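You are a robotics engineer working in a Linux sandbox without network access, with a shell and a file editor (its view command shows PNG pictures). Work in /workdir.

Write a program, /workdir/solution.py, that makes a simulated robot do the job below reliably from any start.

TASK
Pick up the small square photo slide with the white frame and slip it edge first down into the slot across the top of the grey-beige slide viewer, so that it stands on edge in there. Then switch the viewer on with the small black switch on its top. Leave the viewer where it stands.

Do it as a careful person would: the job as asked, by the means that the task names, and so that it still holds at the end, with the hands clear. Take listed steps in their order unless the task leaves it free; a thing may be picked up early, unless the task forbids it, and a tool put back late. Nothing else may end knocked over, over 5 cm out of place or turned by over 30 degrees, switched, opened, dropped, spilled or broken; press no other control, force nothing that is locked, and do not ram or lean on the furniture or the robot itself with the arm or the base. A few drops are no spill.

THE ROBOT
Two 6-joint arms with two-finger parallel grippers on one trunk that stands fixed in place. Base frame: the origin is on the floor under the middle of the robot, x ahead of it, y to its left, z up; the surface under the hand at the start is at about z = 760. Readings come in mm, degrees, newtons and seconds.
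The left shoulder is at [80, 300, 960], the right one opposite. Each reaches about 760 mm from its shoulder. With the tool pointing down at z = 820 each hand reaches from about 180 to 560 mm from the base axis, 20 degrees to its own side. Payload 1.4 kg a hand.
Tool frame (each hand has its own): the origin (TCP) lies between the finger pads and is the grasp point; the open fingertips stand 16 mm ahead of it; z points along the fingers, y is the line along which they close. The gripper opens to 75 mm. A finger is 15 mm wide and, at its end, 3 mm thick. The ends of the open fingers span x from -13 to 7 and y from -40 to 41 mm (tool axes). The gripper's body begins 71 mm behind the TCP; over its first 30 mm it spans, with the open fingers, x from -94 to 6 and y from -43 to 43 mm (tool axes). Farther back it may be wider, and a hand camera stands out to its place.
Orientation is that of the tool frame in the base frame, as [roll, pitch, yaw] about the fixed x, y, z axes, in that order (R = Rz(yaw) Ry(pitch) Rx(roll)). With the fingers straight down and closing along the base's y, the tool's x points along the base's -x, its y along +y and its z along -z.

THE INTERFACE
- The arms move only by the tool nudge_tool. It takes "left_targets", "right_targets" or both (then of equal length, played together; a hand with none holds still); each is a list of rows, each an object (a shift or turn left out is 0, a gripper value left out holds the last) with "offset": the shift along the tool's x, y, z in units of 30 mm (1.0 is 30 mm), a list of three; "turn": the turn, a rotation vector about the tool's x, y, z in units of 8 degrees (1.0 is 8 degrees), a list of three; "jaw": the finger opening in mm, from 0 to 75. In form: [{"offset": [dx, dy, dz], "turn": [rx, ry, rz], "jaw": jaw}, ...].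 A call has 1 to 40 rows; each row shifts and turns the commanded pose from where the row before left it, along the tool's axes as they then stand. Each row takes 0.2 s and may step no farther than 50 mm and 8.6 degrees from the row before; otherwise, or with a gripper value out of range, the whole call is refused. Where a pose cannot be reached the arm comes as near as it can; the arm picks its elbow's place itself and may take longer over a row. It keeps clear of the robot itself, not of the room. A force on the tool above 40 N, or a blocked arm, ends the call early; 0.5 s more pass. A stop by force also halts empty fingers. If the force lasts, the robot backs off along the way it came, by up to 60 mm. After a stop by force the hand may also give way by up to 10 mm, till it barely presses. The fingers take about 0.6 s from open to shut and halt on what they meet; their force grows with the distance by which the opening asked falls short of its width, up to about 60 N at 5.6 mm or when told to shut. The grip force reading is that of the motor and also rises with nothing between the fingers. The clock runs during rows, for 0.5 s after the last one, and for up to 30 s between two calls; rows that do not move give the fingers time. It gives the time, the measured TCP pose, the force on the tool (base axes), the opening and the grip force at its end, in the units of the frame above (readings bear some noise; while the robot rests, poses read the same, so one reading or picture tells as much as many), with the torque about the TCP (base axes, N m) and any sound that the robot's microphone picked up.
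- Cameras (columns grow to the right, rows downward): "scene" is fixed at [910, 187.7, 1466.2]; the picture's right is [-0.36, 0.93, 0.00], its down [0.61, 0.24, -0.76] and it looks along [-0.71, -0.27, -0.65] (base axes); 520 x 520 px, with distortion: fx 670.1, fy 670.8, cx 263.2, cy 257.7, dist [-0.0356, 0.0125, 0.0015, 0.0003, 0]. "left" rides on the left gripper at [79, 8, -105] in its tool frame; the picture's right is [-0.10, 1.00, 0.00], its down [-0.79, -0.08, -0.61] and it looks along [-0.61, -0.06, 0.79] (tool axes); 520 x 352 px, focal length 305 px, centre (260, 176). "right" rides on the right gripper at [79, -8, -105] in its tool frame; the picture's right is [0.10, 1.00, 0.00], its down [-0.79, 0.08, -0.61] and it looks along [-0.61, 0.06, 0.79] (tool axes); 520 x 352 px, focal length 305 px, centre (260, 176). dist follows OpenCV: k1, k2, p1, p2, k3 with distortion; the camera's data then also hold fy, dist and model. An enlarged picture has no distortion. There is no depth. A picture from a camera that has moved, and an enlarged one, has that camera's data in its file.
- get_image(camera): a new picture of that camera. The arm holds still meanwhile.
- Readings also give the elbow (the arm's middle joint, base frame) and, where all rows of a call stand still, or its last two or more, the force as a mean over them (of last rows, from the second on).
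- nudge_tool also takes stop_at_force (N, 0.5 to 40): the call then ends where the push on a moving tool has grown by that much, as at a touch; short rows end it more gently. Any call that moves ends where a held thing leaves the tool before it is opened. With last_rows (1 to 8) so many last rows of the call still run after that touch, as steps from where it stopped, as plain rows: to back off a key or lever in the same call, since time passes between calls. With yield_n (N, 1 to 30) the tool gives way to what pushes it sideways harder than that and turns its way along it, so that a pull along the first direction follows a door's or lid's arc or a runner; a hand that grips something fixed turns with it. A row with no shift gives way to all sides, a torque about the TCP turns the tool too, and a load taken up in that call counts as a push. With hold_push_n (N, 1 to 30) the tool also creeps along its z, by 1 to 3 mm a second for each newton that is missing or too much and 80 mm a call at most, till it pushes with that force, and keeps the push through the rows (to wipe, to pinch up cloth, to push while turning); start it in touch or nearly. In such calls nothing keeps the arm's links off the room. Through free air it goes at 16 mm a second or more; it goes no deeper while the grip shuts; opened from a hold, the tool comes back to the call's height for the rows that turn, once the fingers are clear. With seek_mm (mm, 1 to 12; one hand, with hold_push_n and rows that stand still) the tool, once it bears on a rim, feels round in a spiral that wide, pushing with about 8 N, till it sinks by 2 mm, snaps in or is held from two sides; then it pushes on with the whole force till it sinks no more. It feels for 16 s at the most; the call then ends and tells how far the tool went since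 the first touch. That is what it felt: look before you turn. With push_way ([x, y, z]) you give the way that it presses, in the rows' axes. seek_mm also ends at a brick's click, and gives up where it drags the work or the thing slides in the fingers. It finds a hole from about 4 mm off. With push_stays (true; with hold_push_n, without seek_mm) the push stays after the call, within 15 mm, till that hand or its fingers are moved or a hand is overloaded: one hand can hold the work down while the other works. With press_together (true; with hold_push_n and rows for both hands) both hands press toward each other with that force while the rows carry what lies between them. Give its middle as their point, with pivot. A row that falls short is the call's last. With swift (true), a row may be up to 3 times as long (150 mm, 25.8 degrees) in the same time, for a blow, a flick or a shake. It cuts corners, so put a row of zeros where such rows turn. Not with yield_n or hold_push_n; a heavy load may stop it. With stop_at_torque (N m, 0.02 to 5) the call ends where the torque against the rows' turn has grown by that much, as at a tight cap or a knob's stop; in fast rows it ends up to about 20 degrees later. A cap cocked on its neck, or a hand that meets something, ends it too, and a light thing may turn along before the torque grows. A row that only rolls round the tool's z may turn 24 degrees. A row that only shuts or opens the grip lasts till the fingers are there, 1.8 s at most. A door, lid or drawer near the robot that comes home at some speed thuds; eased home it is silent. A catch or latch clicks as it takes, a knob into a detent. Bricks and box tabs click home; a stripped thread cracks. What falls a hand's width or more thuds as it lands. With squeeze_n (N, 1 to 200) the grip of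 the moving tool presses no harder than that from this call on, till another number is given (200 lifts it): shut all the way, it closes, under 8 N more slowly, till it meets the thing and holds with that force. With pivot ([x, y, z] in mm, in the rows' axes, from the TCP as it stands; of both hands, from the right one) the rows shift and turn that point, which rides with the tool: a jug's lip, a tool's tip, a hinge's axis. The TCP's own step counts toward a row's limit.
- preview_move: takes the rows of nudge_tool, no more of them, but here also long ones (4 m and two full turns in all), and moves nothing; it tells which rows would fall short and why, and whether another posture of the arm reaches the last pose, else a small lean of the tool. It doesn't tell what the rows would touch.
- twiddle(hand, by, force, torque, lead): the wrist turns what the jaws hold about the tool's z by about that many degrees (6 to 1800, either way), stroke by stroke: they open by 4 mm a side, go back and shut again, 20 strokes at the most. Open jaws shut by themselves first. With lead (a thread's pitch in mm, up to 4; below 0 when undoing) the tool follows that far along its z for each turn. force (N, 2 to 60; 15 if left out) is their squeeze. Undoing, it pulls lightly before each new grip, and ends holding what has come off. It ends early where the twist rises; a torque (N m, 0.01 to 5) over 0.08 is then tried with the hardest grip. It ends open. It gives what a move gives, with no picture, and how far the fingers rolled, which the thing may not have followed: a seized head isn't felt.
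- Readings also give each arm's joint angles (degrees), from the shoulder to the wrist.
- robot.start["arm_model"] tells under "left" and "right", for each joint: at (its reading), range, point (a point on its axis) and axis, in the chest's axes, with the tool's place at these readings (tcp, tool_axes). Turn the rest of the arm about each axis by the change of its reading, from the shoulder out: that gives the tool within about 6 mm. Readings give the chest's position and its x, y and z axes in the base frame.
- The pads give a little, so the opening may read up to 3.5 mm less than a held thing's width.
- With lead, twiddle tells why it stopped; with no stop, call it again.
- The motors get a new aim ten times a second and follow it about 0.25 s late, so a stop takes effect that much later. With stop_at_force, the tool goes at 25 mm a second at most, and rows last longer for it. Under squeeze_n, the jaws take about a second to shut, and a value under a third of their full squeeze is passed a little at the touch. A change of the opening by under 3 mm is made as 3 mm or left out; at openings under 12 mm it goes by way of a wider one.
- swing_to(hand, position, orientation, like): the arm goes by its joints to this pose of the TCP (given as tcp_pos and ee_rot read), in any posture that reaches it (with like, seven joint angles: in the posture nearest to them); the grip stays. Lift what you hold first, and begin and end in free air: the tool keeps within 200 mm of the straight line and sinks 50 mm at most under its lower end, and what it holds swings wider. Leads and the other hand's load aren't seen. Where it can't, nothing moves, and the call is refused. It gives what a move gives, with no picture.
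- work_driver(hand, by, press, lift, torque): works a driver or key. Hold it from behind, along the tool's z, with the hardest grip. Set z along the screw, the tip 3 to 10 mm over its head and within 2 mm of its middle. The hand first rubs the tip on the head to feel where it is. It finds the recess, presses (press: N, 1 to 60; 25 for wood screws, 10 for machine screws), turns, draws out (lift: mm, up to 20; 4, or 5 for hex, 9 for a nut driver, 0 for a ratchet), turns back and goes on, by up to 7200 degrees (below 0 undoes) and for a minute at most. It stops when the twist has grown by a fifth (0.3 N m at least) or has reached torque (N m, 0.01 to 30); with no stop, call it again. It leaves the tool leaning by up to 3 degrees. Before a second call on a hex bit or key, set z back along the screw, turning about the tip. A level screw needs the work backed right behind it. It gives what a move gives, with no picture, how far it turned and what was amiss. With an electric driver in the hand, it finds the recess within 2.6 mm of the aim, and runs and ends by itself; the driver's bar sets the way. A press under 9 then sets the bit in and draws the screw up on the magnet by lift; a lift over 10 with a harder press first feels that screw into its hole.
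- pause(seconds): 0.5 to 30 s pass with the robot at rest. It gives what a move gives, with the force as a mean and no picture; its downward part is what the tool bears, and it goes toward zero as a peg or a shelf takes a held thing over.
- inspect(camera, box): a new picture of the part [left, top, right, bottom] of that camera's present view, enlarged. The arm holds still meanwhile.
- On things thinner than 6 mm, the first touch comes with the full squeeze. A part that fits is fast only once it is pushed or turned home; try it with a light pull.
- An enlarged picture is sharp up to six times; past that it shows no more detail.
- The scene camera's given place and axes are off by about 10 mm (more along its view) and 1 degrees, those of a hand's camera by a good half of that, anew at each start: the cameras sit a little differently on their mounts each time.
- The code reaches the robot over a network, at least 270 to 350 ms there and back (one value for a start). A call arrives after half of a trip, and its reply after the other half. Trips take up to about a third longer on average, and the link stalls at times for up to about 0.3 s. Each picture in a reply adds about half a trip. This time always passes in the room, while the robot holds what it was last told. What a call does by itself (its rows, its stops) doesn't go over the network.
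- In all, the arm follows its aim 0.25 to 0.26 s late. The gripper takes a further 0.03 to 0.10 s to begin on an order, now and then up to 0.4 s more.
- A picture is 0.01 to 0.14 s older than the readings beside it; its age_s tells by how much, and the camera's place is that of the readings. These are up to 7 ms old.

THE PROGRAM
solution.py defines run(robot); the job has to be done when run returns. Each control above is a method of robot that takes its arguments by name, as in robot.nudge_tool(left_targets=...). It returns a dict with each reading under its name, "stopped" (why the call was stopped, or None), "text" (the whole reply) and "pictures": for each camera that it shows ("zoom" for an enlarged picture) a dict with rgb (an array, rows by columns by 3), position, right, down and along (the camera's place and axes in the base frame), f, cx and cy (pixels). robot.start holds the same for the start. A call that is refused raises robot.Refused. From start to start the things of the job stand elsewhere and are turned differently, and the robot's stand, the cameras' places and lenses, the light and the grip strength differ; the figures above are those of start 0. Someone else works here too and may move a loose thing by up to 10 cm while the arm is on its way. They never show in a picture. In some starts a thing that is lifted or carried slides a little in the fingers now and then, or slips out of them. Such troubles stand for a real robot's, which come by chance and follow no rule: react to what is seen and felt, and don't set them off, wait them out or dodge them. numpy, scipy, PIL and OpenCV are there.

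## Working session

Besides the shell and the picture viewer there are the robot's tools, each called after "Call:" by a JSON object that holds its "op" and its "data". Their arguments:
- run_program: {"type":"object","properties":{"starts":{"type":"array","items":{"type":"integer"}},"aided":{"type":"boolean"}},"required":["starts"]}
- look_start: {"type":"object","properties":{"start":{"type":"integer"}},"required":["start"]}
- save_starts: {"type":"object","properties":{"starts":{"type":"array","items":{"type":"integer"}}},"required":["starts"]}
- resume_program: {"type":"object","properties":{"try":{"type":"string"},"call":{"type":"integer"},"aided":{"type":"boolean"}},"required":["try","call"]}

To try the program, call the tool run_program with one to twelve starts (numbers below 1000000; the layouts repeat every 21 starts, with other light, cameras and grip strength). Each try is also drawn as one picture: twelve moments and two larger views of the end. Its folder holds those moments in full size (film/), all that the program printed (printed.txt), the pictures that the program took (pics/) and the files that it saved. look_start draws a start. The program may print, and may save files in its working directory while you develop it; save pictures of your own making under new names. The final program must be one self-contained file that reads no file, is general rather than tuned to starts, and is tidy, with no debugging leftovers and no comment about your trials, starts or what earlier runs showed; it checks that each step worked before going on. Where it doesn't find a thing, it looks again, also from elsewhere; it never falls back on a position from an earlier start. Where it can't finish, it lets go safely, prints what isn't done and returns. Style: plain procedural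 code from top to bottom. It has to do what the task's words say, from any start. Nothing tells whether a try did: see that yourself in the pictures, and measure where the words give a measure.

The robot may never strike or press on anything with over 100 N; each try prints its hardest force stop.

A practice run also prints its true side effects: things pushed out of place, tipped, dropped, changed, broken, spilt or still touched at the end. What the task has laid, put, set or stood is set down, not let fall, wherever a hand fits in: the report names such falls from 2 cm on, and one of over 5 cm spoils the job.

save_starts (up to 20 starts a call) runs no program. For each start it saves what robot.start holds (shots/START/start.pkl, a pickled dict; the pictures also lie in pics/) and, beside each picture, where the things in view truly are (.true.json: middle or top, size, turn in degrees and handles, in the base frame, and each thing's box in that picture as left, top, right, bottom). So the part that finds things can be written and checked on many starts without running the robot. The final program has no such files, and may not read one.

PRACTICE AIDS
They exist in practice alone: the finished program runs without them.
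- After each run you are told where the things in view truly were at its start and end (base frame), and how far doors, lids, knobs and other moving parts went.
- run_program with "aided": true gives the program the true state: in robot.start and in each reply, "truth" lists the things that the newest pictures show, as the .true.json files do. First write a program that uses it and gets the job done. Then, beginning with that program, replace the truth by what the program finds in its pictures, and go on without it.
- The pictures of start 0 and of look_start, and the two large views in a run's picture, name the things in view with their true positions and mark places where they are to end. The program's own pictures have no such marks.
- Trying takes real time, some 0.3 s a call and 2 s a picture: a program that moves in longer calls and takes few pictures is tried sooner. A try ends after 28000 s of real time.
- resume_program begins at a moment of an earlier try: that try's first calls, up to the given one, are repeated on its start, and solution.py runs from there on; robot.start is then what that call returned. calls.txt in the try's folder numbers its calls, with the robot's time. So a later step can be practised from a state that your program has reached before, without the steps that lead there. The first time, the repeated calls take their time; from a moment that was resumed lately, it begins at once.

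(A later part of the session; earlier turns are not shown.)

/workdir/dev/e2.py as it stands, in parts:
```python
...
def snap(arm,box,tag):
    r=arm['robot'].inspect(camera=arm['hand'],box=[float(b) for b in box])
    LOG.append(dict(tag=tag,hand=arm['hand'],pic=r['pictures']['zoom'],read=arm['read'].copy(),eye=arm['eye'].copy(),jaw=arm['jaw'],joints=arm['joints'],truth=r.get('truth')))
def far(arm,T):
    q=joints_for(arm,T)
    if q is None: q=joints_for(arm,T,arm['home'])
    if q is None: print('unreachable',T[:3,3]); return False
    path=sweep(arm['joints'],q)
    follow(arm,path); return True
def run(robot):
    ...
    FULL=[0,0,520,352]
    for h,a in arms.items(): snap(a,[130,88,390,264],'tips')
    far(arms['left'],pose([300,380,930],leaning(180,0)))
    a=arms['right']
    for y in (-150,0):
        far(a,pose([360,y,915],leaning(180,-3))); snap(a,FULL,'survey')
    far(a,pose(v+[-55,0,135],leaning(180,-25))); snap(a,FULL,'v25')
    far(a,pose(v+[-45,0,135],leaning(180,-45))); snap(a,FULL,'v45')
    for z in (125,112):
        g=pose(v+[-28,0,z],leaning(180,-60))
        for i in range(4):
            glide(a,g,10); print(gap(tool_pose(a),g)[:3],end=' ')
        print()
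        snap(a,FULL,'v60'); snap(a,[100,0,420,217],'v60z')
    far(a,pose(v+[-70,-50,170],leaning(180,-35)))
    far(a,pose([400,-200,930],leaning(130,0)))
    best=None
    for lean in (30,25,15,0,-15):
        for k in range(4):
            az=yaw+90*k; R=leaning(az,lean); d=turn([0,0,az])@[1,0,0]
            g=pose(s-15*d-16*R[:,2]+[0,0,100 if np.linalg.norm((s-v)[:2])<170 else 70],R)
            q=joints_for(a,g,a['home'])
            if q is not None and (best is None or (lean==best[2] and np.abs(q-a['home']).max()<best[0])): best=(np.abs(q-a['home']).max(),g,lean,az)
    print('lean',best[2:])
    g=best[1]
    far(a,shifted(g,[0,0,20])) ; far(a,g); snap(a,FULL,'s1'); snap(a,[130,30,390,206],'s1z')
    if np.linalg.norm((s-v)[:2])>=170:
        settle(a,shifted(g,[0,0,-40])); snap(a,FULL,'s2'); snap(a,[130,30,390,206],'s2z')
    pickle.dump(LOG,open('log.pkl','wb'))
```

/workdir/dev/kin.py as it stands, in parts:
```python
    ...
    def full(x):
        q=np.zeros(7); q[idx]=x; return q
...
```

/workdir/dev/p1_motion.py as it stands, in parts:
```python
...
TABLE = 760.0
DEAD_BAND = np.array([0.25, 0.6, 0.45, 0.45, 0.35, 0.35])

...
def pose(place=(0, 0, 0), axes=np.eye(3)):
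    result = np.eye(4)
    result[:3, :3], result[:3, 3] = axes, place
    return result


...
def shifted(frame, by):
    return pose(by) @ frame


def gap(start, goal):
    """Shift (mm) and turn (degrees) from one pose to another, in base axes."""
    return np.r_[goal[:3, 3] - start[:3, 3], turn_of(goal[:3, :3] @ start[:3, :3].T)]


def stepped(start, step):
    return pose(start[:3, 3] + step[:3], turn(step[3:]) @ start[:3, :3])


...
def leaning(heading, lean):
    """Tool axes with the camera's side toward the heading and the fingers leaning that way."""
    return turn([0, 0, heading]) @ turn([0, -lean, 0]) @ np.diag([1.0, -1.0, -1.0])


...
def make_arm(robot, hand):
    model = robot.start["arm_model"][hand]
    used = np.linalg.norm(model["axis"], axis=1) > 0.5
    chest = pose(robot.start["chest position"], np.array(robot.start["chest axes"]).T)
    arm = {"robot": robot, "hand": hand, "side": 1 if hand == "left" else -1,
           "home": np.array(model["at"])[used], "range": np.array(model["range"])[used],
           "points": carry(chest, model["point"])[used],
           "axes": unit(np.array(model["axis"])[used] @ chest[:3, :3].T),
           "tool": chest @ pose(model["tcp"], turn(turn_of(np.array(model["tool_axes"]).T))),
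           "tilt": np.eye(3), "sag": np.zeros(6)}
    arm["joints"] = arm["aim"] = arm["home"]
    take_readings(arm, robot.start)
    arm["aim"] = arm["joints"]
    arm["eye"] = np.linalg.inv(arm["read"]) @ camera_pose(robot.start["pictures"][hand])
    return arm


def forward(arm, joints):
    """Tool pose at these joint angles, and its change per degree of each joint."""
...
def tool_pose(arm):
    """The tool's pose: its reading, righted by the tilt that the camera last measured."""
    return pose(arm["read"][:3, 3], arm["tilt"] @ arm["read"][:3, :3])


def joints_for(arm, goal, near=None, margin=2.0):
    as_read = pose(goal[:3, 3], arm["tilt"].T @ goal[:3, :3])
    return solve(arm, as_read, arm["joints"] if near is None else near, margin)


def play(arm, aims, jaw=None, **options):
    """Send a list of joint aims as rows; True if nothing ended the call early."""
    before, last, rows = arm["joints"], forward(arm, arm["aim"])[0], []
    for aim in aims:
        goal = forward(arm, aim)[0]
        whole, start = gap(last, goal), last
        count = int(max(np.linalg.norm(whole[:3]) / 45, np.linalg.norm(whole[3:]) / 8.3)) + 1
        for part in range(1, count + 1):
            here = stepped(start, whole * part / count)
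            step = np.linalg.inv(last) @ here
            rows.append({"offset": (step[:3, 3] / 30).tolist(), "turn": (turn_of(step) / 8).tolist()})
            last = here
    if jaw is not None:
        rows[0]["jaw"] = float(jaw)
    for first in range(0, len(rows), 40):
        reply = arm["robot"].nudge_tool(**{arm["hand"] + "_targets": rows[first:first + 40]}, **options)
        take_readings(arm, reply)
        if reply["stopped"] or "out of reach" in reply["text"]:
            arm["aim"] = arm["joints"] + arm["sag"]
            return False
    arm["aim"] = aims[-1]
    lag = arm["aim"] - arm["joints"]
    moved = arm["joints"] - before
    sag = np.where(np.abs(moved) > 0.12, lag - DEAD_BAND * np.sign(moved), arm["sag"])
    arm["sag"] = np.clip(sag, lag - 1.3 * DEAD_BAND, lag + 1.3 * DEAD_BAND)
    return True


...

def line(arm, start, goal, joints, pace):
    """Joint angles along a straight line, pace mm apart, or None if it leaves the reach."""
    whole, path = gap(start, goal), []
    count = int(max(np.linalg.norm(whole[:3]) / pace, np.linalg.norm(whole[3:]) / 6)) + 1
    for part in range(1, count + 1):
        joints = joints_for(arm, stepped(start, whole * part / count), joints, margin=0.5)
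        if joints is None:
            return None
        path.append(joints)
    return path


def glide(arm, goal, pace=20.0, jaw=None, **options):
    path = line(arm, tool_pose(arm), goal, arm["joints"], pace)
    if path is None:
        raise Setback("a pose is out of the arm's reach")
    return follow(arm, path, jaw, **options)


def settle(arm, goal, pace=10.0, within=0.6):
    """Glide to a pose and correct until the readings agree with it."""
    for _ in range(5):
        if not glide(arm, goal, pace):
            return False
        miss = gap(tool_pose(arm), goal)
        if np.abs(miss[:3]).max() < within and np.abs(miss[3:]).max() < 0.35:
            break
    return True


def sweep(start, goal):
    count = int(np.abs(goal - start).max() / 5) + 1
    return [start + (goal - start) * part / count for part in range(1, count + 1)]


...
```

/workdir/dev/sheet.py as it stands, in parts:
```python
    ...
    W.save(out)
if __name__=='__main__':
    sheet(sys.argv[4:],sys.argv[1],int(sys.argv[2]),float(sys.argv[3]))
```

Call:
{"op": "run_program", "data": {"starts": [18,24], "aided": true}}

```text
start 18: the program ran to its end; ended at 268 s after 183 calls; force stops 0; side effects: none; picture: runs/009_start18/film.png
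truly, at the start (base frame, mm): photo slide middle [376.0, 10.0, 761.0], turned 31.0 degrees; slide viewer switch middle [519.0, 45.0, 849.0], turned to -0.0 degrees (shut 0.0, open 24.0); battery tester button middle [670.0, 330.0, 784.0], slid to -0.0 (shut 0.0, open 2.0); rechargeable battery middle [680.0, 270.0, 767.0], turned 90.0 degrees; slide viewer middle [493.0, 20.0, 802.0], turned 90.0 degrees; rechargeable battery middle [680.0, 230.0, 767.0], turned -105.0 degrees; battery tester middle [690.0, 350.0, 773.0], turned -90.0 degrees; lantern crank middle [480.0, 710.0, 794.0], turned to 0.0 degrees (shut 0.0, open 360.0)
truly, at the end (base frame, mm): photo slide middle [376.0, 10.0, 761.0], turned 31.0 degrees; slide viewer switch middle [519.0, 45.0, 849.0], turned to -0.0 degrees (shut 0.0, open 24.0); slide viewer middle [493.0, 20.0, 802.0], turned 90.0 degrees; battery tester button middle [670.0, 330.0, 784.0], slid to -0.0 (shut 0.0, open 2.0); rechargeable battery middle [680.0, 270.0, 767.0], turned 90.0 degrees; rechargeable battery middle [680.0, 230.0, 767.0], turned -105.0 degrees; battery tester middle [690.0, 350.0, 773.0], turned -90.0 degrees; lantern crank middle [480.0, 710.0, 794.0], turned to 0.0 degrees (shut 0.0, open 360.0); money jar lid middle [749.0, -370.0, 898.0], turned to -0.0 degrees (shut 0.0, open 110.0); counting money jar middle [755.0, -370.0, 830.0], turned -90.0 degrees; coin middle [640.0, -460.0, 761.0], turned -30.0 degrees
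truly, parts that move: slide viewer switch turns from 0 (shut) to 24 (open) degrees: -0 at the start, -0 to -0 on the way, -0 at the end; battery tester button slides from 0 (shut) to 2 (open) mm: -0 at the start, -0 to -0 on the way, -0 at the end; lantern crank turns from 0 (shut) to 360 (open) degrees: 0 at the start, 0 to 0 on the way, 0 at the end; money jar lid turns from 0 (shut) to 110 (open) degrees: -0 at the start, -0 to -0 on the way, -0 at the end

start 24: the program ran to its end; ended at 275 s after 183 calls; force stops 0; side effects: none; picture: runs/009_start24/film.png
truly, at the start (base frame, mm): photo slide middle [444.0, -229.0, 761.0], turned -96.0 degrees; slide viewer slot top [421.0, 20.0, 782.0], turned 90.0 degrees; slide viewer switch middle [469.0, 45.0, 849.0], turned to -0.0 degrees (shut 0.0, open 24.0); battery tester button middle [620.0, 330.0, 784.0], slid to -0.0 (shut 0.0, open 2.0); rechargeable battery middle [630.0, 270.0, 767.0], turned 90.0 degrees; rechargeable battery middle [630.0, 230.0, 767.0], turned -105.0 degrees; battery tester middle [640.0, 350.0, 773.0], turned -90.0 degrees; coin middle [590.0, -460.0, 761.0], turned -30.0 degrees; slide viewer middle [443.0, 20.0, 802.0], turned 90.0 degrees; coin middle [595.0, -496.0, 761.0], turned -30.0 degrees; coin middle [630.0, -460.0, 761.0], turned -30.0 degrees; money jar lid middle [699.0, -370.0, 898.0], turned to -0.0 degrees (shut 0.0, open 110.0); counting money jar middle [705.0, -370.0, 830.0], turned -90.0 degrees; coin middle [585.0, -532.0, 761.0], turned -30.0 degrees; coin middle [638.0, -496.0, 761.0], turned -30.0 degrees; coin middle [671.0, -460.0, 761.0], turned -30.0 degrees
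truly, at the end (base frame, mm): photo slide middle [444.0, -229.0, 761.0], turned -96.0 degrees; slide viewer slot top [421.0, 20.0, 782.0], turned 90.0 degrees; slide viewer switch middle [469.0, 45.0, 849.0], turned to -0.0 degrees (shut 0.0, open 24.0); slide viewer middle [443.0, 20.0, 802.0], turned 90.0 degrees; battery tester button middle [620.0, 330.0, 784.0], slid to -0.0 (shut 0.0, open 2.0); rechargeable battery middle [630.0, 270.0, 767.0], turned 90.0 degrees; rechargeable battery middle [630.0, 230.0, 767.0], turned -105.0 degrees; battery tester middle [640.0, 350.0, 773.0], turned -90.0 degrees; money jar lid middle [699.0, -370.0, 898.0], turned to -0.0 degrees (shut 0.0, open 110.0); counting money jar middle [705.0, -370.0, 830.0], turned -90.0 degrees; money jar zero button middle [730.0, -370.0, 909.0], slid to -0.0 (shut 0.0, open 2.0); coin middle [590.0, -460.0, 761.0], turned -30.0 degrees; lever nutcracker middle [650.0, 630.0, 794.0], turned -90.0 degrees; coin middle [630.0, -460.0, 761.0], turned -30.0 degrees
truly, parts that move: slide viewer switch turns from 0 (shut) to 24 (open) degrees: -0 at the start, -0 to -0 on the way, -0 at the end; battery tester button slides from 0 (shut) to 2 (open) mm: -0 at the start, -0 to -0 on the way, -0 at the end; money jar lid turns from 0 (shut) to 110 (open) degrees: -0 at the start, -0 to -0 on the way, -0 at the end; money jar zero button slides from 0 (shut) to 2 (open) mm: -0 at the start, -0 to -0 on the way, -0 at the end
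```

```bash
cd /workdir/dev; python3 -c "import matplotlib; print(matplotlib.__version__)"; ls ../runs
```

```text
002_start1
004_start1
005_start1
006_start2
007_start7
008_start18
008_start24
009_start18
009_start24Traceback (most recent call last):
  File "<string>", line 1, in <module>
    import matplotlib; print(matplotlib.__version__)
    ^^^^^^^^^^^^^^^^^
ModuleNotFoundError: No module named 'matplotlib'
```

```bash
cd /workdir/dev; cat > t5.py <<'EOF'
import pickle, numpy as np, cv2
W=np.full((4*300,6*300,3),255,np.uint8)
for k,s in enumerate([18,24]):
    L=pickle.load(open(f'../runs/009_start{s}/log.pkl','rb'))
    for j in range(6):
        for row in (0,1):
            o=np.array([j*300+150,(2*k+row)*300+150])
            cv2.line(W,(o[0]-140,o[1]),(o[0]+140,o[1]),(200,200,200)); cv2.line(W,(o[0],o[1]-140),(o[0],o[1]+140),(200,200,200))
            for t in (-1,-.5,.5,1): cv2.line(W,(o[0]-140,int(o[1]-t*100)),(o[0]+140,int(o[1]-t*100)),(230,230,230))
        ref=L[0][2][j]
        for tag,n,a0,q0,a1,q1 in L:
            col={1:(0,0,255),3:(0,160,0),5:(255,0,0),8:(255,0,0)}[n]
            if tag=='stair':
                o=np.array([j*300+150,(2*k)*300+150])
                cv2.line(W,tuple((o+[(q0[j]-ref)*60,-(a0[j]-q0[j])*100]).astype(int)),tuple((o+[(q1[j]-ref)*60,-(a1[j]-q1[j])*100]).astype(int)),col,1,cv2.LINE_AA)
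            else:
                o=np.array([j*300+150,(2*k+1)*300+150])
                cv2.circle(W,tuple((o+[(q1[j]-q0[j])*60,-(a1[j]-q1[j])*100]).astype(int)),2,(0,0,0) if tag=='hold' else col,-1)
cv2.imwrite('../pics/a.png',W)
EOF
python3 t5.py
```

```text
(no output)
```

View /workdir/pics/a.png

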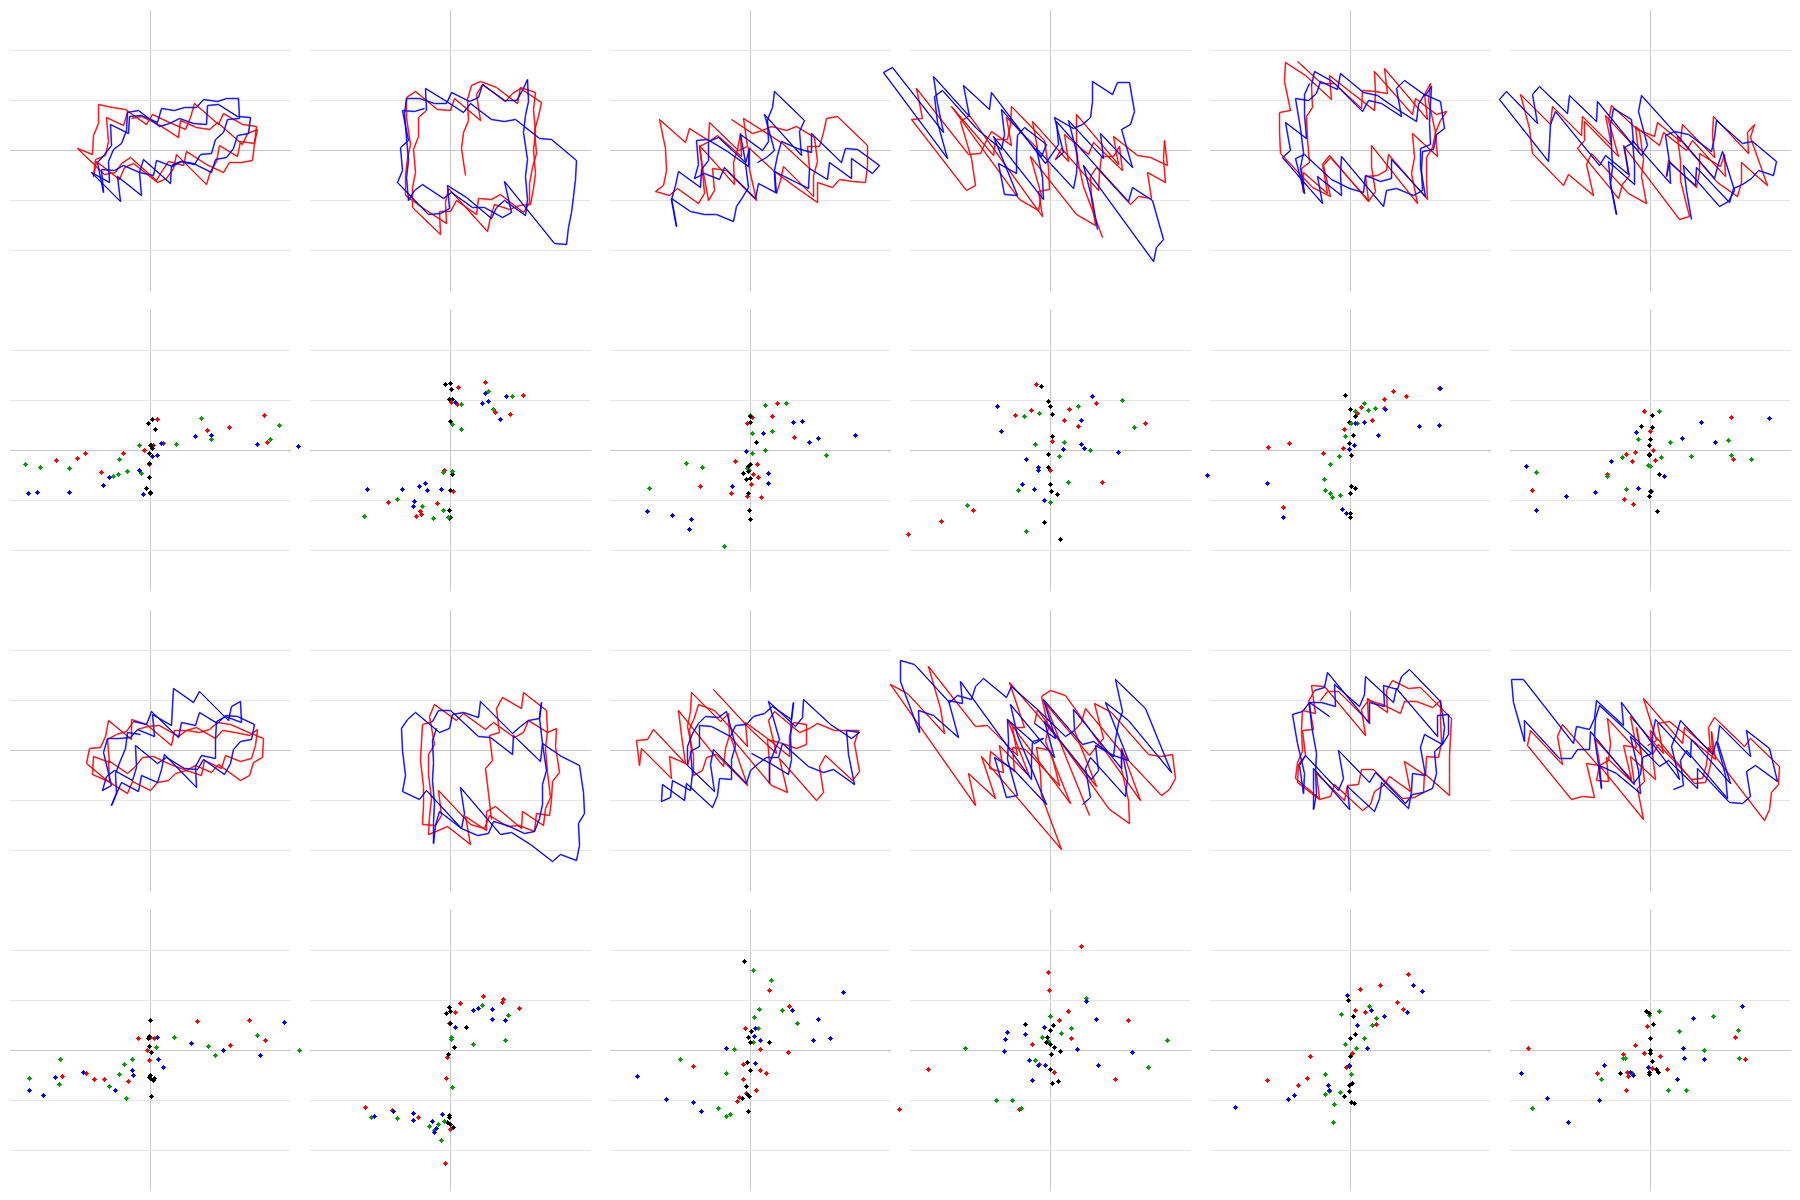

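```bash
cd /workdir/dev; cat > t6.py <<'EOF'
import pickle, numpy as np, types
exec(open('p1_motion.py').read())
np.set_printoptions(precision=2,suppress=True,linewidth=200)
s=24
a=make_arm(types.SimpleNamespace(start=pickle.load(open(f'../shots/{s}/start.pkl','rb'))),'right')
L=pickle.load(open(f'../runs/009_start{s}/log.pkl','rb'))
print(L[0][2])
for tag,n,a0,q0,a1,q1 in L[32:64]:
    print(n,(a1-a0)[0].round(1),'dq',q1-q0,'lag',a1-q1,'cart',gap(forward(a,a1)[0],forward(a,q1)[0]))
EOF
python3 t6.py
```

```text
[ 46.23   9.82 128.15   2.21 139.39  42.32]
1 0.2 dq [ 0.25  0.09  0.01 -0.23  0.21  0.07] lag [ 0.25  0.45  0.15  0.02  0.63 -0.05] cart [ 1.32  1.04  2.8   0.82 -0.09  0.13]
1 0.2 dq [ 0.41  0.36 -0.07  0.06  0.69  0.07] lag [ 0.04  0.29  0.02 -0.24  0.14 -0.32] cart [-0.14  0.08  1.3   0.39 -0.04 -0.11]
1 0.2 dq [ 0.05  0.13 -0.02  0.02 -0.06 -0.13] lag [ 0.19  0.37 -0.16 -0.46  0.4  -0.39] cart [-0.9  -1.28  0.01  0.35  0.31 -0.12]
1 0.2 dq [ 0.2   0.36 -0.75  0.34  0.11  0.11] lag [ 0.19  0.21  0.39 -1.    0.49 -0.69] cart [-0.04  0.06  0.91  0.55  0.39 -0.22]
1 0.2 dq [ 0.17  0.13  0.05 -0.68  0.24 -0.74] lag [ 0.23  0.28  0.14 -0.51  0.45 -0.15] cart [ 0.13 -0.51  0.92  0.29  0.28 -0.  ]
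1 0.2 dq [ 0.31  0.35  0.07 -0.65  0.29 -0.21] lag [ 0.11  0.12 -0.13 -0.07  0.36 -0.14] cart [-0.38 -0.28 -0.57  0.25  0.22  0.06]
1 0.2 dq [ 0.12  0.15 -0.27  0.22  0.08  0.14] lag [ 0.2   0.17 -0.06 -0.49  0.49 -0.48] cart [-0.69 -0.86 -0.86  0.38  0.42 -0.11]
1 0.2 dq [ 0.22  0.08  0.03 -0.45  0.2  -0.21] lag [ 0.18  0.3  -0.29 -0.24  0.49 -0.47] cart [-0.99 -1.04 -0.85  0.48  0.33 -0.08]
1 0.2 dq [ 0.24  0.32 -0.5   0.12  0.26 -0.18] lag [ 0.14  0.18  0.01 -0.56  0.43 -0.49] cart [-0.66 -0.51 -0.44  0.37  0.38 -0.09]
1 0.2 dq [ 0.14  0.16 -0.03 -1.41  0.13 -0.73] lag [ 0.21  0.22 -0.16  0.66  0.5   0.04] cart [ 1.27  0.9   1.08  0.74 -0.2   0.14]
1 -0.2 dq [-0.04 -0.02 -0.06  0.29  0.    0.05] lag [0.05 0.04 0.1  0.57 0.29 0.19] cart [ 1.44  1.98  1.46  0.51 -0.27  0.24]
1 -0.2 dq [-0.06  0.06  0.19  0.6   0.02  0.54] lag [-0.09 -0.22  0.11  0.16  0.07 -0.15] cart [ 0.22  1.46 -0.65  0.2  -0.02  0.07]
1 -0.2 dq [-0.17 -0.11  0.1  -0.06 -0.05 -0.09] lag [-0.12 -0.31  0.2   0.42 -0.08  0.14] cart [ 1.01  1.94  0.04  0.07 -0.22  0.13]
1 -0.2 dq [-0.26 -0.01  0.56 -0.21 -0.21  0.08] lag [-0.05 -0.5  -0.15  0.83 -0.07  0.26] cart [ 0.62  0.82 -2.37 -0.12 -0.1   0.13]
1 -0.2 dq [-0.07 -0.04  0.07  0.79 -0.02  0.64] lag [-0.18 -0.66 -0.02  0.24 -0.25 -0.18] cart [-0.47  0.59 -3.48 -0.3   0.12 -0.07]
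1 -0.2 dq [-0.28 -0.22 -0.03  0.2  -0.34 -0.08] lag [-0.1  -0.64  0.21  0.24 -0.12  0.1 ] cart [ 0.56  1.16 -2.29 -0.28  0.09  0.08]
1 -0.2 dq [-0.04 -0.02  0.08  0.5   0.1   0.6 ] lag [-0.26 -0.81  0.33 -0.06 -0.41 -0.3 ] cart [ 0.    1.32 -2.89 -0.36  0.08 -0.16]
1 -0.2 dq [-0.26 -0.26  0.08 -0.09 -0.35 -0.14] lag [-0.2  -0.75  0.45  0.23 -0.27  0.04] cart [ 1.15  2.28 -1.49 -0.23 -0.09  0.05]
1 -0.2 dq [-0.17 -0.19  0.25  0.2  -0.11  0.21] lag [-0.23 -0.76  0.4   0.23 -0.35  0.03] cart [ 0.92  2.05 -1.7  -0.31 -0.1   0.02]
1 -0.2 dq [-0.13 -0.3   0.56 -0.24 -0.14 -0.1 ] lag [-0.31 -0.66  0.04  0.67 -0.41  0.33] cart [ 0.29  1.7  -2.1  -0.46 -0.19  0.21]
1 -0.2 dq [-0.18 -0.08 -0.04  0.65 -0.07  0.56] lag [-0.33 -0.78  0.27  0.23 -0.54 -0.03] cart [ 0.28  1.65 -2.2  -0.47 -0.12 -0.03]
1 -0.2 dq [-0.12 -0.23  0.36 -0.11 -0.14 -0.1 ] lag [-0.41 -0.75  0.11  0.54 -0.61  0.27] cart [ 0.09  1.81 -2.2  -0.62 -0.21  0.16]
1 -0.2 dq [-0.29 -0.54  0.38  0.14 -0.46  0.18] lag [-0.31 -0.41 -0.06  0.59 -0.35  0.28] cart [-0.09  1.55 -1.29 -0.33 -0.21  0.24]
1 -0.2 dq [-0.08  0.05  0.    0.25 -0.08  0.39] lag [-0.43 -0.66  0.13  0.55 -0.47  0.09] cart [ 0.13  2.59 -1.69 -0.32 -0.25  0.18]
1 -0.2 dq [-0.32 -0.1   0.06  1.25 -0.17  0.38] lag [-0.31 -0.76  0.28 -0.51 -0.5  -0.09] cart [-1.23  0.03 -3.38 -0.91  0.4  -0.05]
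1 -0.2 dq [-0.27 -0.22  0.22 -0.32 -0.37 -0.07] lag [-0.24 -0.74  0.26  0.01 -0.33  0.18] cart [-0.08  0.97 -2.67 -0.66  0.19  0.13]
1 0.2 dq [0.02 0.02 0.   0.   0.01 0.03] lag [-0.07 -0.56  0.06 -0.19 -0.14 -0.05] cart [-0.73 -0.57 -3.28 -0.53  0.4  -0.05]
1 0.2 dq [ 0.26  0.01 -0.16  0.11  0.12 -0.05] lag [-0.13 -0.36  0.02 -0.51 -0.06 -0.2 ] cart [-1.67 -0.61 -2.99 -0.48  0.52 -0.01]
1 0.2 dq [-0.03 -0.06 -0.25  0.03 -0.05 -0.07] lag [ 0.1  -0.1   0.06 -0.73  0.2  -0.33] cart [-1.2  -1.35 -1.89 -0.17  0.57 -0.15]
1 0.2 dq [ 0.15  0.02 -0.24 -0.34  0.19 -0.19] lag [ 0.15  0.08  0.11 -0.6   0.21 -0.34] cart [-0.41 -1.   -0.3   0.1   0.32 -0.19]
1 0.2 dq [ 0.17  0.02  0.03 -1.2  -0.08 -0.73] lag [ 0.18  0.26 -0.12  0.4   0.48  0.19] cart [ 0.79  0.55  1.    0.48 -0.06  0.22]
1 0.2 dq [ 0.1   0.17  0.01 -0.06  0.08  0.04] lag [ 0.28  0.28 -0.33  0.27  0.6  -0.05] cart [-0.   -0.7  -0.4   0.52  0.17  0.08]
```

```bash
cd /workdir; cat > dev/e4.py <<'EOF'

def run(robot):
    np.set_printoptions(precision=2,suppress=True,linewidth=200)
    a=make_arm(robot,'right')
    T0=pose([440,-60,900],leaning(175,-60))
    play(a,sweep(a['joints'],joints_for(a,T0)))
    W=np.array([.2,.55,.2,0,.4,0])
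    def make(gain,kw,thr):
        st={'dir':np.zeros(6)}
        def move(T,first,n):
            dq=joints_for(a,T)-a['joints']
            way=np.clip(dq/thr,-1,1)
            d=st['dir']+np.abs(way)*(np.sign(way)-st['dir'])
            kick=kw*W*(d-st['dir']); st['dir']=d
            a0=a['aim']+kick
            g=1 if first else gain
            play(a,[a0+g*dq*(i+1)/n for i in range(n)])
            return gap(tool_pose(a),T)
        return move
    for name,args in dict(A=(1,0,.15),A7=(.7,0,.15),B=(1,.5,.3),C=(.6,.5,.3),D=(.6,.85,.4)).items():
        move=make(*args); rng=np.random.default_rng(2); E=[]; D=[]
        for k in range(5):
            T=stepped(T0,np.r_[rng.uniform(-6,6,2),rng.uniform(0,10),rng.uniform(-2,2,3)])
            E.append([move(T,i==0,2) for i in range(5)])
            D.append([move(shifted(T,[0,0,-4*i]),True,2) for i in range(1,5)])
        E=np.array(E); D=np.array(D)
        rms=lambda x:np.sqrt((x**2).mean(axis=(0,2)))
        print(name,'xy',rms(E[...,:2]),'z',rms(E[...,2:3]),'rot',rms(E[...,3:]),'| down xy',rms(D[...,:2]),'max',np.abs(D[...,:2]).max().round(1),'z',rms(D[...,2:3]))
EOF
cat dev/p1_motion.py dev/e4.py > solution.py
```

```text
(no output)
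```

Call:
{"op": "run_program", "data": {"starts": [18,7], "aided": true}}

```text
start 18: the program ran to its end; ended at 276 s after 226 calls; force stops 0; side effects: none; picture: runs/010_start18/film.png
truly, at the start (base frame, mm): photo slide middle [376.0, 10.0, 761.0], turned 31.0 degrees; slide viewer switch middle [519.0, 45.0, 849.0], turned to -0.0 degrees (shut 0.0, open 24.0); battery tester button middle [670.0, 330.0, 784.0], slid to -0.0 (shut 0.0, open 2.0); rechargeable battery middle [680.0, 270.0, 767.0], turned 90.0 degrees; slide viewer middle [493.0, 20.0, 802.0], turned 90.0 degrees; rechargeable battery middle [680.0, 230.0, 767.0], turned -105.0 degrees; battery tester middle [690.0, 350.0, 773.0], turned -90.0 degrees; lantern crank middle [480.0, 710.0, 794.0], turned to 0.0 degrees (shut 0.0, open 360.0)
truly, at the end (base frame, mm): photo slide middle [376.0, 10.0, 761.0], turned 31.0 degrees; slide viewer switch middle [519.0, 45.0, 849.0], turned to -0.0 degrees (shut 0.0, open 24.0); slide viewer middle [493.0, 20.0, 802.0], turned 90.0 degrees; battery tester button middle [670.0, 330.0, 784.0], slid to -0.0 (shut 0.0, open 2.0); rechargeable battery middle [680.0, 270.0, 767.0], turned 90.0 degrees; rechargeable battery middle [680.0, 230.0, 767.0], turned -105.0 degrees; battery tester middle [690.0, 350.0, 773.0], turned -90.0 degrees; lantern crank middle [480.0, 710.0, 794.0], turned to 0.0 degrees (shut 0.0, open 360.0); money jar lid middle [749.0, -370.0, 898.0], turned to -0.0 degrees (shut 0.0, open 110.0); counting money jar middle [755.0, -370.0, 830.0], turned -90.0 degrees
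truly, parts that move: slide viewer switch turns from 0 (shut) to 24 (open) degrees: -0 at the start, -0 to -0 on the way, -0 at the end; battery tester button slides from 0 (shut) to 2 (open) mm: -0 at the start, -0 to -0 on the way, -0 at the end; lantern crank turns from 0 (shut) to 360 (open) degrees: 0 at the start, 0 to 0 on the way, 0 at the end; money jar lid turns from 0 (shut) to 110 (open) degrees: -0 at the start, -0 to -0 on the way, -0 at the end
A xy [1.65 1.19 0.99 0.64 0.41] z [7.62 2.66 1.02 1.14 1.42] rot [0.49 0.34 0.19 0.15 0.18] | down xy [1.16 0.92 0.57 0.51] max 2.0 z [5.21 4.68 1.07 0.65]
A7 xy [2.24 0.72 0.55 0.56 0.53] z [10.49  3.47  1.42  0.44  1.05] rot [0.69 0.32 0.18 0.17 0.17] | down xy [0.87 1.08 0.48 0.5 ] max 2.1 z [4.95 5.42 1.26 1.09]
B xy [1.15 0.75 0.77 0.28 0.34] z [5.95 0.87 0.81 0.99 0.96] rot [0.3  0.15 0.13 0.11 0.11] | down xy [0.73 1.02 1.05 0.65] max 2.3 z [3.7  1.27 1.83 1.11]
C xy [1.62 0.68 0.58 1.1  0.83] z [6.37 2.24 0.8  1.35 1.18] rot [0.42 0.28 0.17 0.29 0.27] | down xy [0.98 0.5  0.37 0.66] max 2.1 z [4.42 1.34 0.42 1.06]
D xy [1.5  0.7  0.58 0.45 0.53] z [3.76 1.91 0.7  0.67 0.85] rot [0.35 0.19 0.1  0.13 0.17] | down xy [0.63 0.6  0.62 0.59] max 1.0 z [2.77 0.92 0.99 0.85]

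start 7: the program ran to its end; ended at 283 s after 226 calls; force stops 0; side effects: none; picture: runs/010_start7/film.png
truly, at the start (base frame, mm): photo slide middle [525.0, -153.0, 761.0], turned -54.0 degrees; slide viewer slot top [521.0, 20.0, 782.0], turned 90.0 degrees; slide viewer switch middle [569.0, 45.0, 849.0], turned to -0.0 degrees (shut 0.0, open 24.0); slide viewer middle [543.0, 20.0, 802.0], turned 90.0 degrees; battery tester button middle [720.0, 330.0, 784.0], slid to -0.0 (shut 0.0, open 2.0); rechargeable battery middle [730.0, 270.0, 767.0], turned 90.0 degrees; rechargeable battery middle [730.0, 230.0, 767.0], turned -105.0 degrees; battery tester middle [740.0, 350.0, 773.0], turned -90.0 degrees; coin middle [685.0, -532.0, 761.0], turned -30.0 degrees
truly, at the end (base frame, mm): photo slide middle [525.0, -153.0, 761.0], turned -54.0 degrees; slide viewer slot top [521.0, 20.0, 782.0], turned 90.0 degrees; slide viewer switch middle [569.0, 45.0, 849.0], turned to -0.0 degrees (shut 0.0, open 24.0); slide viewer middle [543.0, 20.0, 802.0], turned 90.0 degrees; battery tester button middle [720.0, 330.0, 784.0], slid to -0.0 (shut 0.0, open 2.0); rechargeable battery middle [730.0, 270.0, 767.0], turned 90.0 degrees; rechargeable battery middle [730.0, 230.0, 767.0], turned -105.0 degrees; battery tester middle [740.0, 350.0, 773.0], turned -90.0 degrees
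truly, parts that move: slide viewer switch turns from 0 (shut) to 24 (open) degrees: -0 at the start, -0 to -0 on the way, -0 at the end; battery tester button slides from 0 (shut) to 2 (open) mm: -0 at the start, -0 to -0 on the way, -0 at the end
A xy [2.57 0.95 0.58 0.83 0.71] z [9.93 2.12 1.11 1.77 1.23] rot [0.71 0.2  0.14 0.16 0.17] | down xy [1.09 1.16 1.11 0.92] max 2.8 z [5.29 5.04 1.86 1.36]
A7 xy [2.56 1.01 0.89 0.79 0.75] z [11.02  3.84  2.18  1.58  1.41] rot [0.76 0.35 0.22 0.22 0.19] | down xy [1.21 1.54 0.76 1.25] max 2.8 z [5.7  4.81 0.44 1.79]
B xy [1.94 0.64 0.8  0.59 0.97] z [6.75 1.38 1.94 1.4  1.06] rot [0.52 0.22 0.17 0.17 0.18] | down xy [0.89 0.5  1.21 0.59] max 2.6 z [3.02 1.28 2.11 1.92]
C xy [1.75 0.98 0.44 0.61 0.57] z [7.34 3.62 1.08 0.84 1.62] rot [0.4  0.26 0.16 0.09 0.18] | down xy [1.2  1.14 1.02 0.96] max 2.3 z [4.49 1.47 1.23 1.67]
D xy [1.56 0.64 0.47 0.58 0.39] z [4.21 1.87 1.16 0.71 0.56] rot [0.33 0.16 0.12 0.12 0.09] | down xy [0.76 0.58 0.45 0.55] max 1.6 z [2.87 0.53 0.8  0.73]
```

```bash
cd /workdir; python3 - <<'EOF'
s=open('dev/p1_motion.py').read()
s=s.replace("DEAD_BAND = np.array([0.25, 0.6, 0.45, 0.45, 0.35, 0.35])","DEAD_BAND = np.array([0.18, 0.52, 0.22, 0.0, 0.35, 0.0])")
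s=s.replace('"tilt": np.eye(3), "sag": np.zeros(6)}','"tilt": np.eye(3), "way": np.zeros(6)}')
s=s.replace('before, last, rows = arm["joints"], forward(arm, arm["aim"])[0], []','last, rows = forward(arm, arm["aim"])[0], []')
i=s.index('            arm["aim"] = arm["joints"] + arm["sag"]')
j=s.index('def line(')
s=s[:i]+'''            arm["aim"], arm["way"] = arm["joints"], np.zeros(6)
            return False
    arm["aim"] = aims[-1]
    return True


def follow(arm, path, jaw=None, gain=1.0, **options):
    """Go through a list of joint angles, leading each joint by its friction's dead band."""
    start = arm["joints"]
    base = arm["aim"] - DEAD_BAND * arm["way"]
    aims, last = [], start
    for joints in path:
        way = np.clip((joints - last) * len(path) / 0.4, -1, 1)
        arm["way"] = arm["way"] + np.abs(way) * (np.sign(way) - arm["way"])
        aims.append(base + gain * (joints - start) + DEAD_BAND * arm["way"])
        last = joints
    low, high = arm["range"][:, 0] + 0.5, arm["range"][:, 1] - 0.5
    return play(arm, [np.clip(aim, low, high) for aim in aims], jaw, **options)


'''+s[j:]
s=s.replace('''    for _ in range(5):
        if not glide(arm, goal, pace):''','''    for attempt in range(6):
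        if not glide(arm, goal, pace, gain=0.6 if attempt else 1.0):''')
s=s.replace("within=0.6","within=0.8")
open('dev/p1_motion.py','w').write(s)
EOF
cat > dev/showlog.py <<'EOF'
import sys,pickle,numpy as np,cv2
def grid(ims,cols,scale,out):
    h=max(i.shape[0] for i in ims); w=max(i.shape[1] for i in ims)
    W=np.zeros((h*((len(ims)+cols-1)//cols),w*cols,3),np.uint8)
    for k,i in enumerate(ims): W[(k//cols)*h:(k//cols)*h+i.shape[0],(k%cols)*w:(k%cols)*w+i.shape[1]]=i
    cv2.imwrite(out,cv2.resize(W,None,fx=scale,fy=scale,interpolation=cv2.INTER_AREA)[...,::-1])
def label(im,t):
    im=np.ascontiguousarray(im).copy(); cv2.putText(im,t,(4,16),cv2.FONT_HERSHEY_SIMPLEX,.55,(255,0,255),1,cv2.LINE_AA); return im
if __name__=='__main__':
    tags=sys.argv[3].split(','); ims=[]
    for r in sys.argv[4:]:
        for e in pickle.load(open(r+'/log.pkl','rb')):
            if 'pic' in e and (tags==['all'] or e['tag'] in tags): ims.append(label(e['pic']['rgb'],r.split('/')[-1]+' '+e['tag']))
    grid(ims,int(sys.argv[1]),float(sys.argv[2]),'/workdir/pics/a.png')
EOF
python3 dev/showlog.py 5 0.75 survey,v25,v45,v60z,s1,s1z,s2z runs/008_start18 runs/008_start24
```

```text
(no output)
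```

View /workdir/pics/a.png

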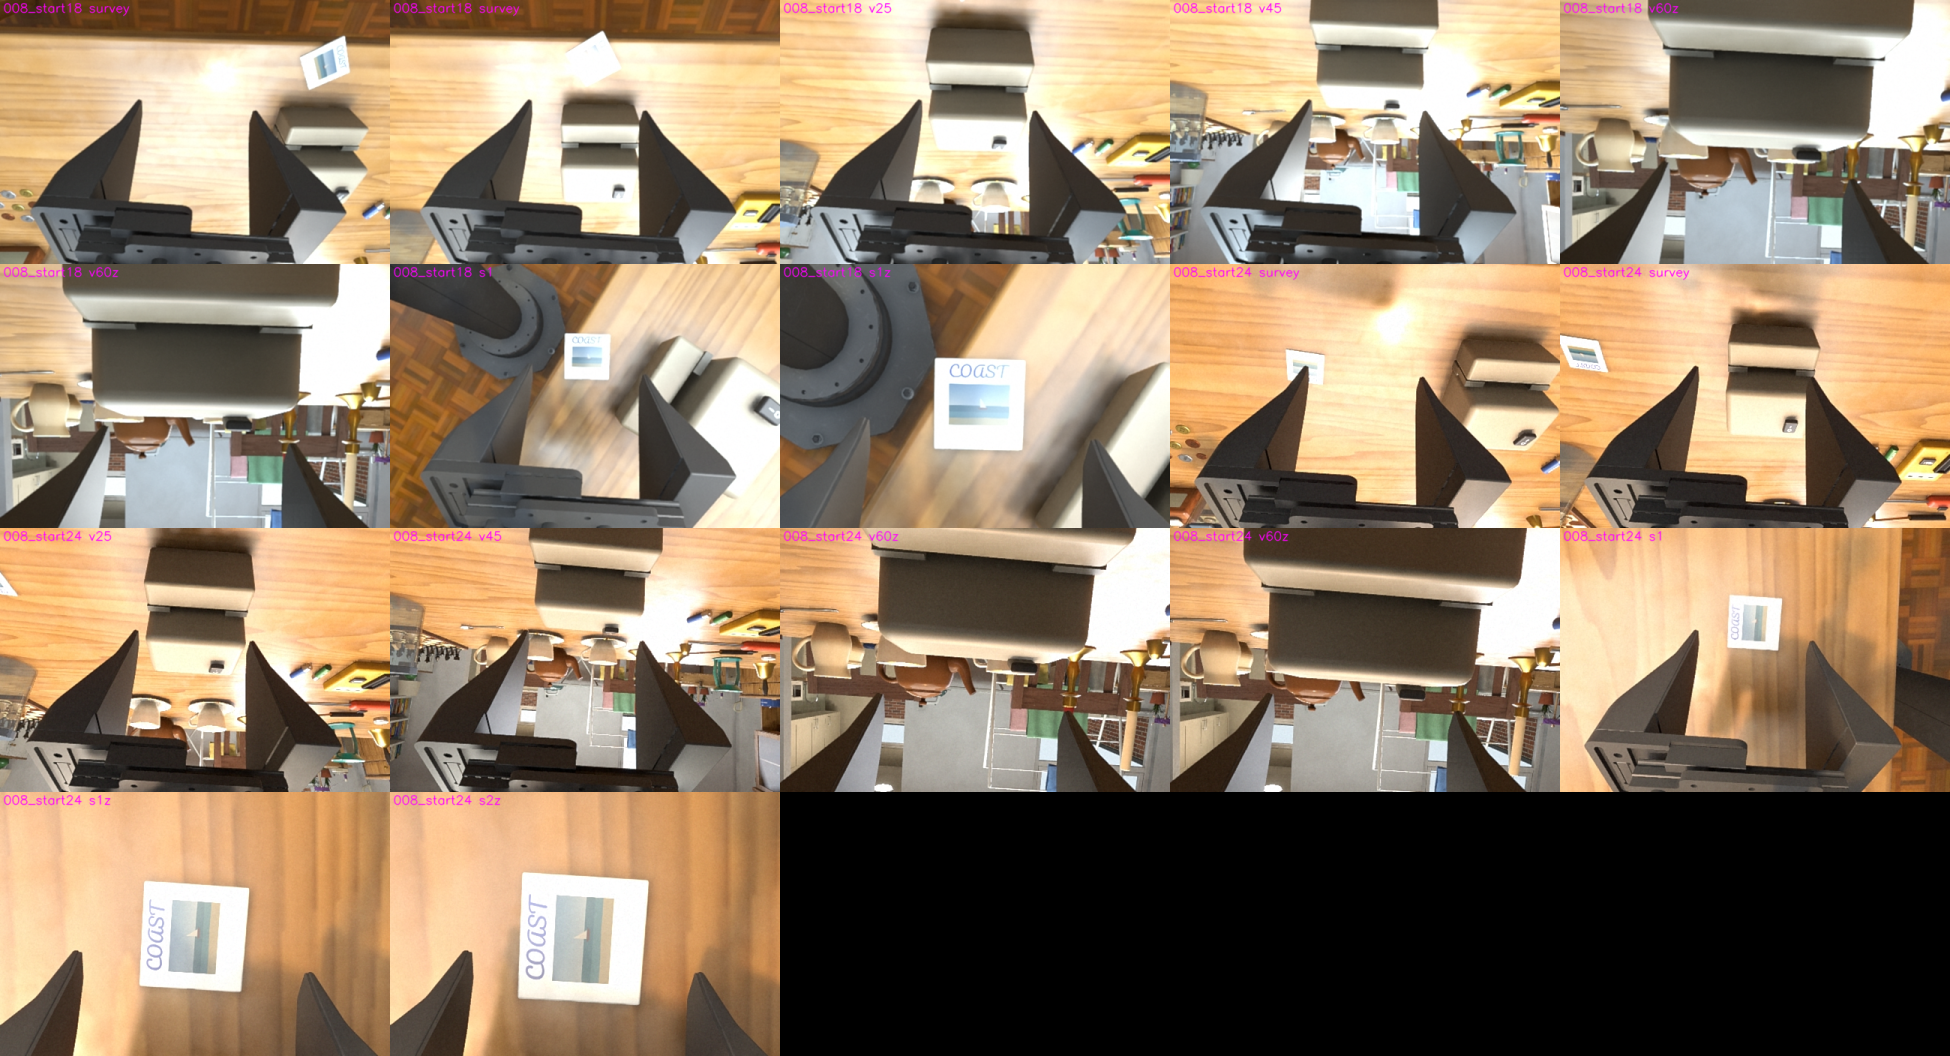

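```bash
cd /workdir; python3 - <<'EOF'
s=open('dev/e2.py').read()
s=s.replace("""        for i in range(4):
            glide(a,g,10); print(gap(tool_pose(a),g)[:3],end=' ')
        print()
""","""        settle(a,g)
""")
s=s.replace("    print('lean',best[2:])\n","")
s=s.replace("for z in (125,112)","for z in (128,114)")
s=s.replace("    far(a,pose(v+[-70,-50,170]","    far(a,pose(v+[-40,0,150],leaning(180,-40))); far(a,pose(v+[20,25,145],leaning(180,-35))); snap(a,FULL,'sw')\n    far(a,pose(v+[-70,-50,170]")
open('dev/e2.py','w').write(s)
EOF
cat dev/p1_motion.py dev/e2.py > solution.py
```

```text
(no output)
```

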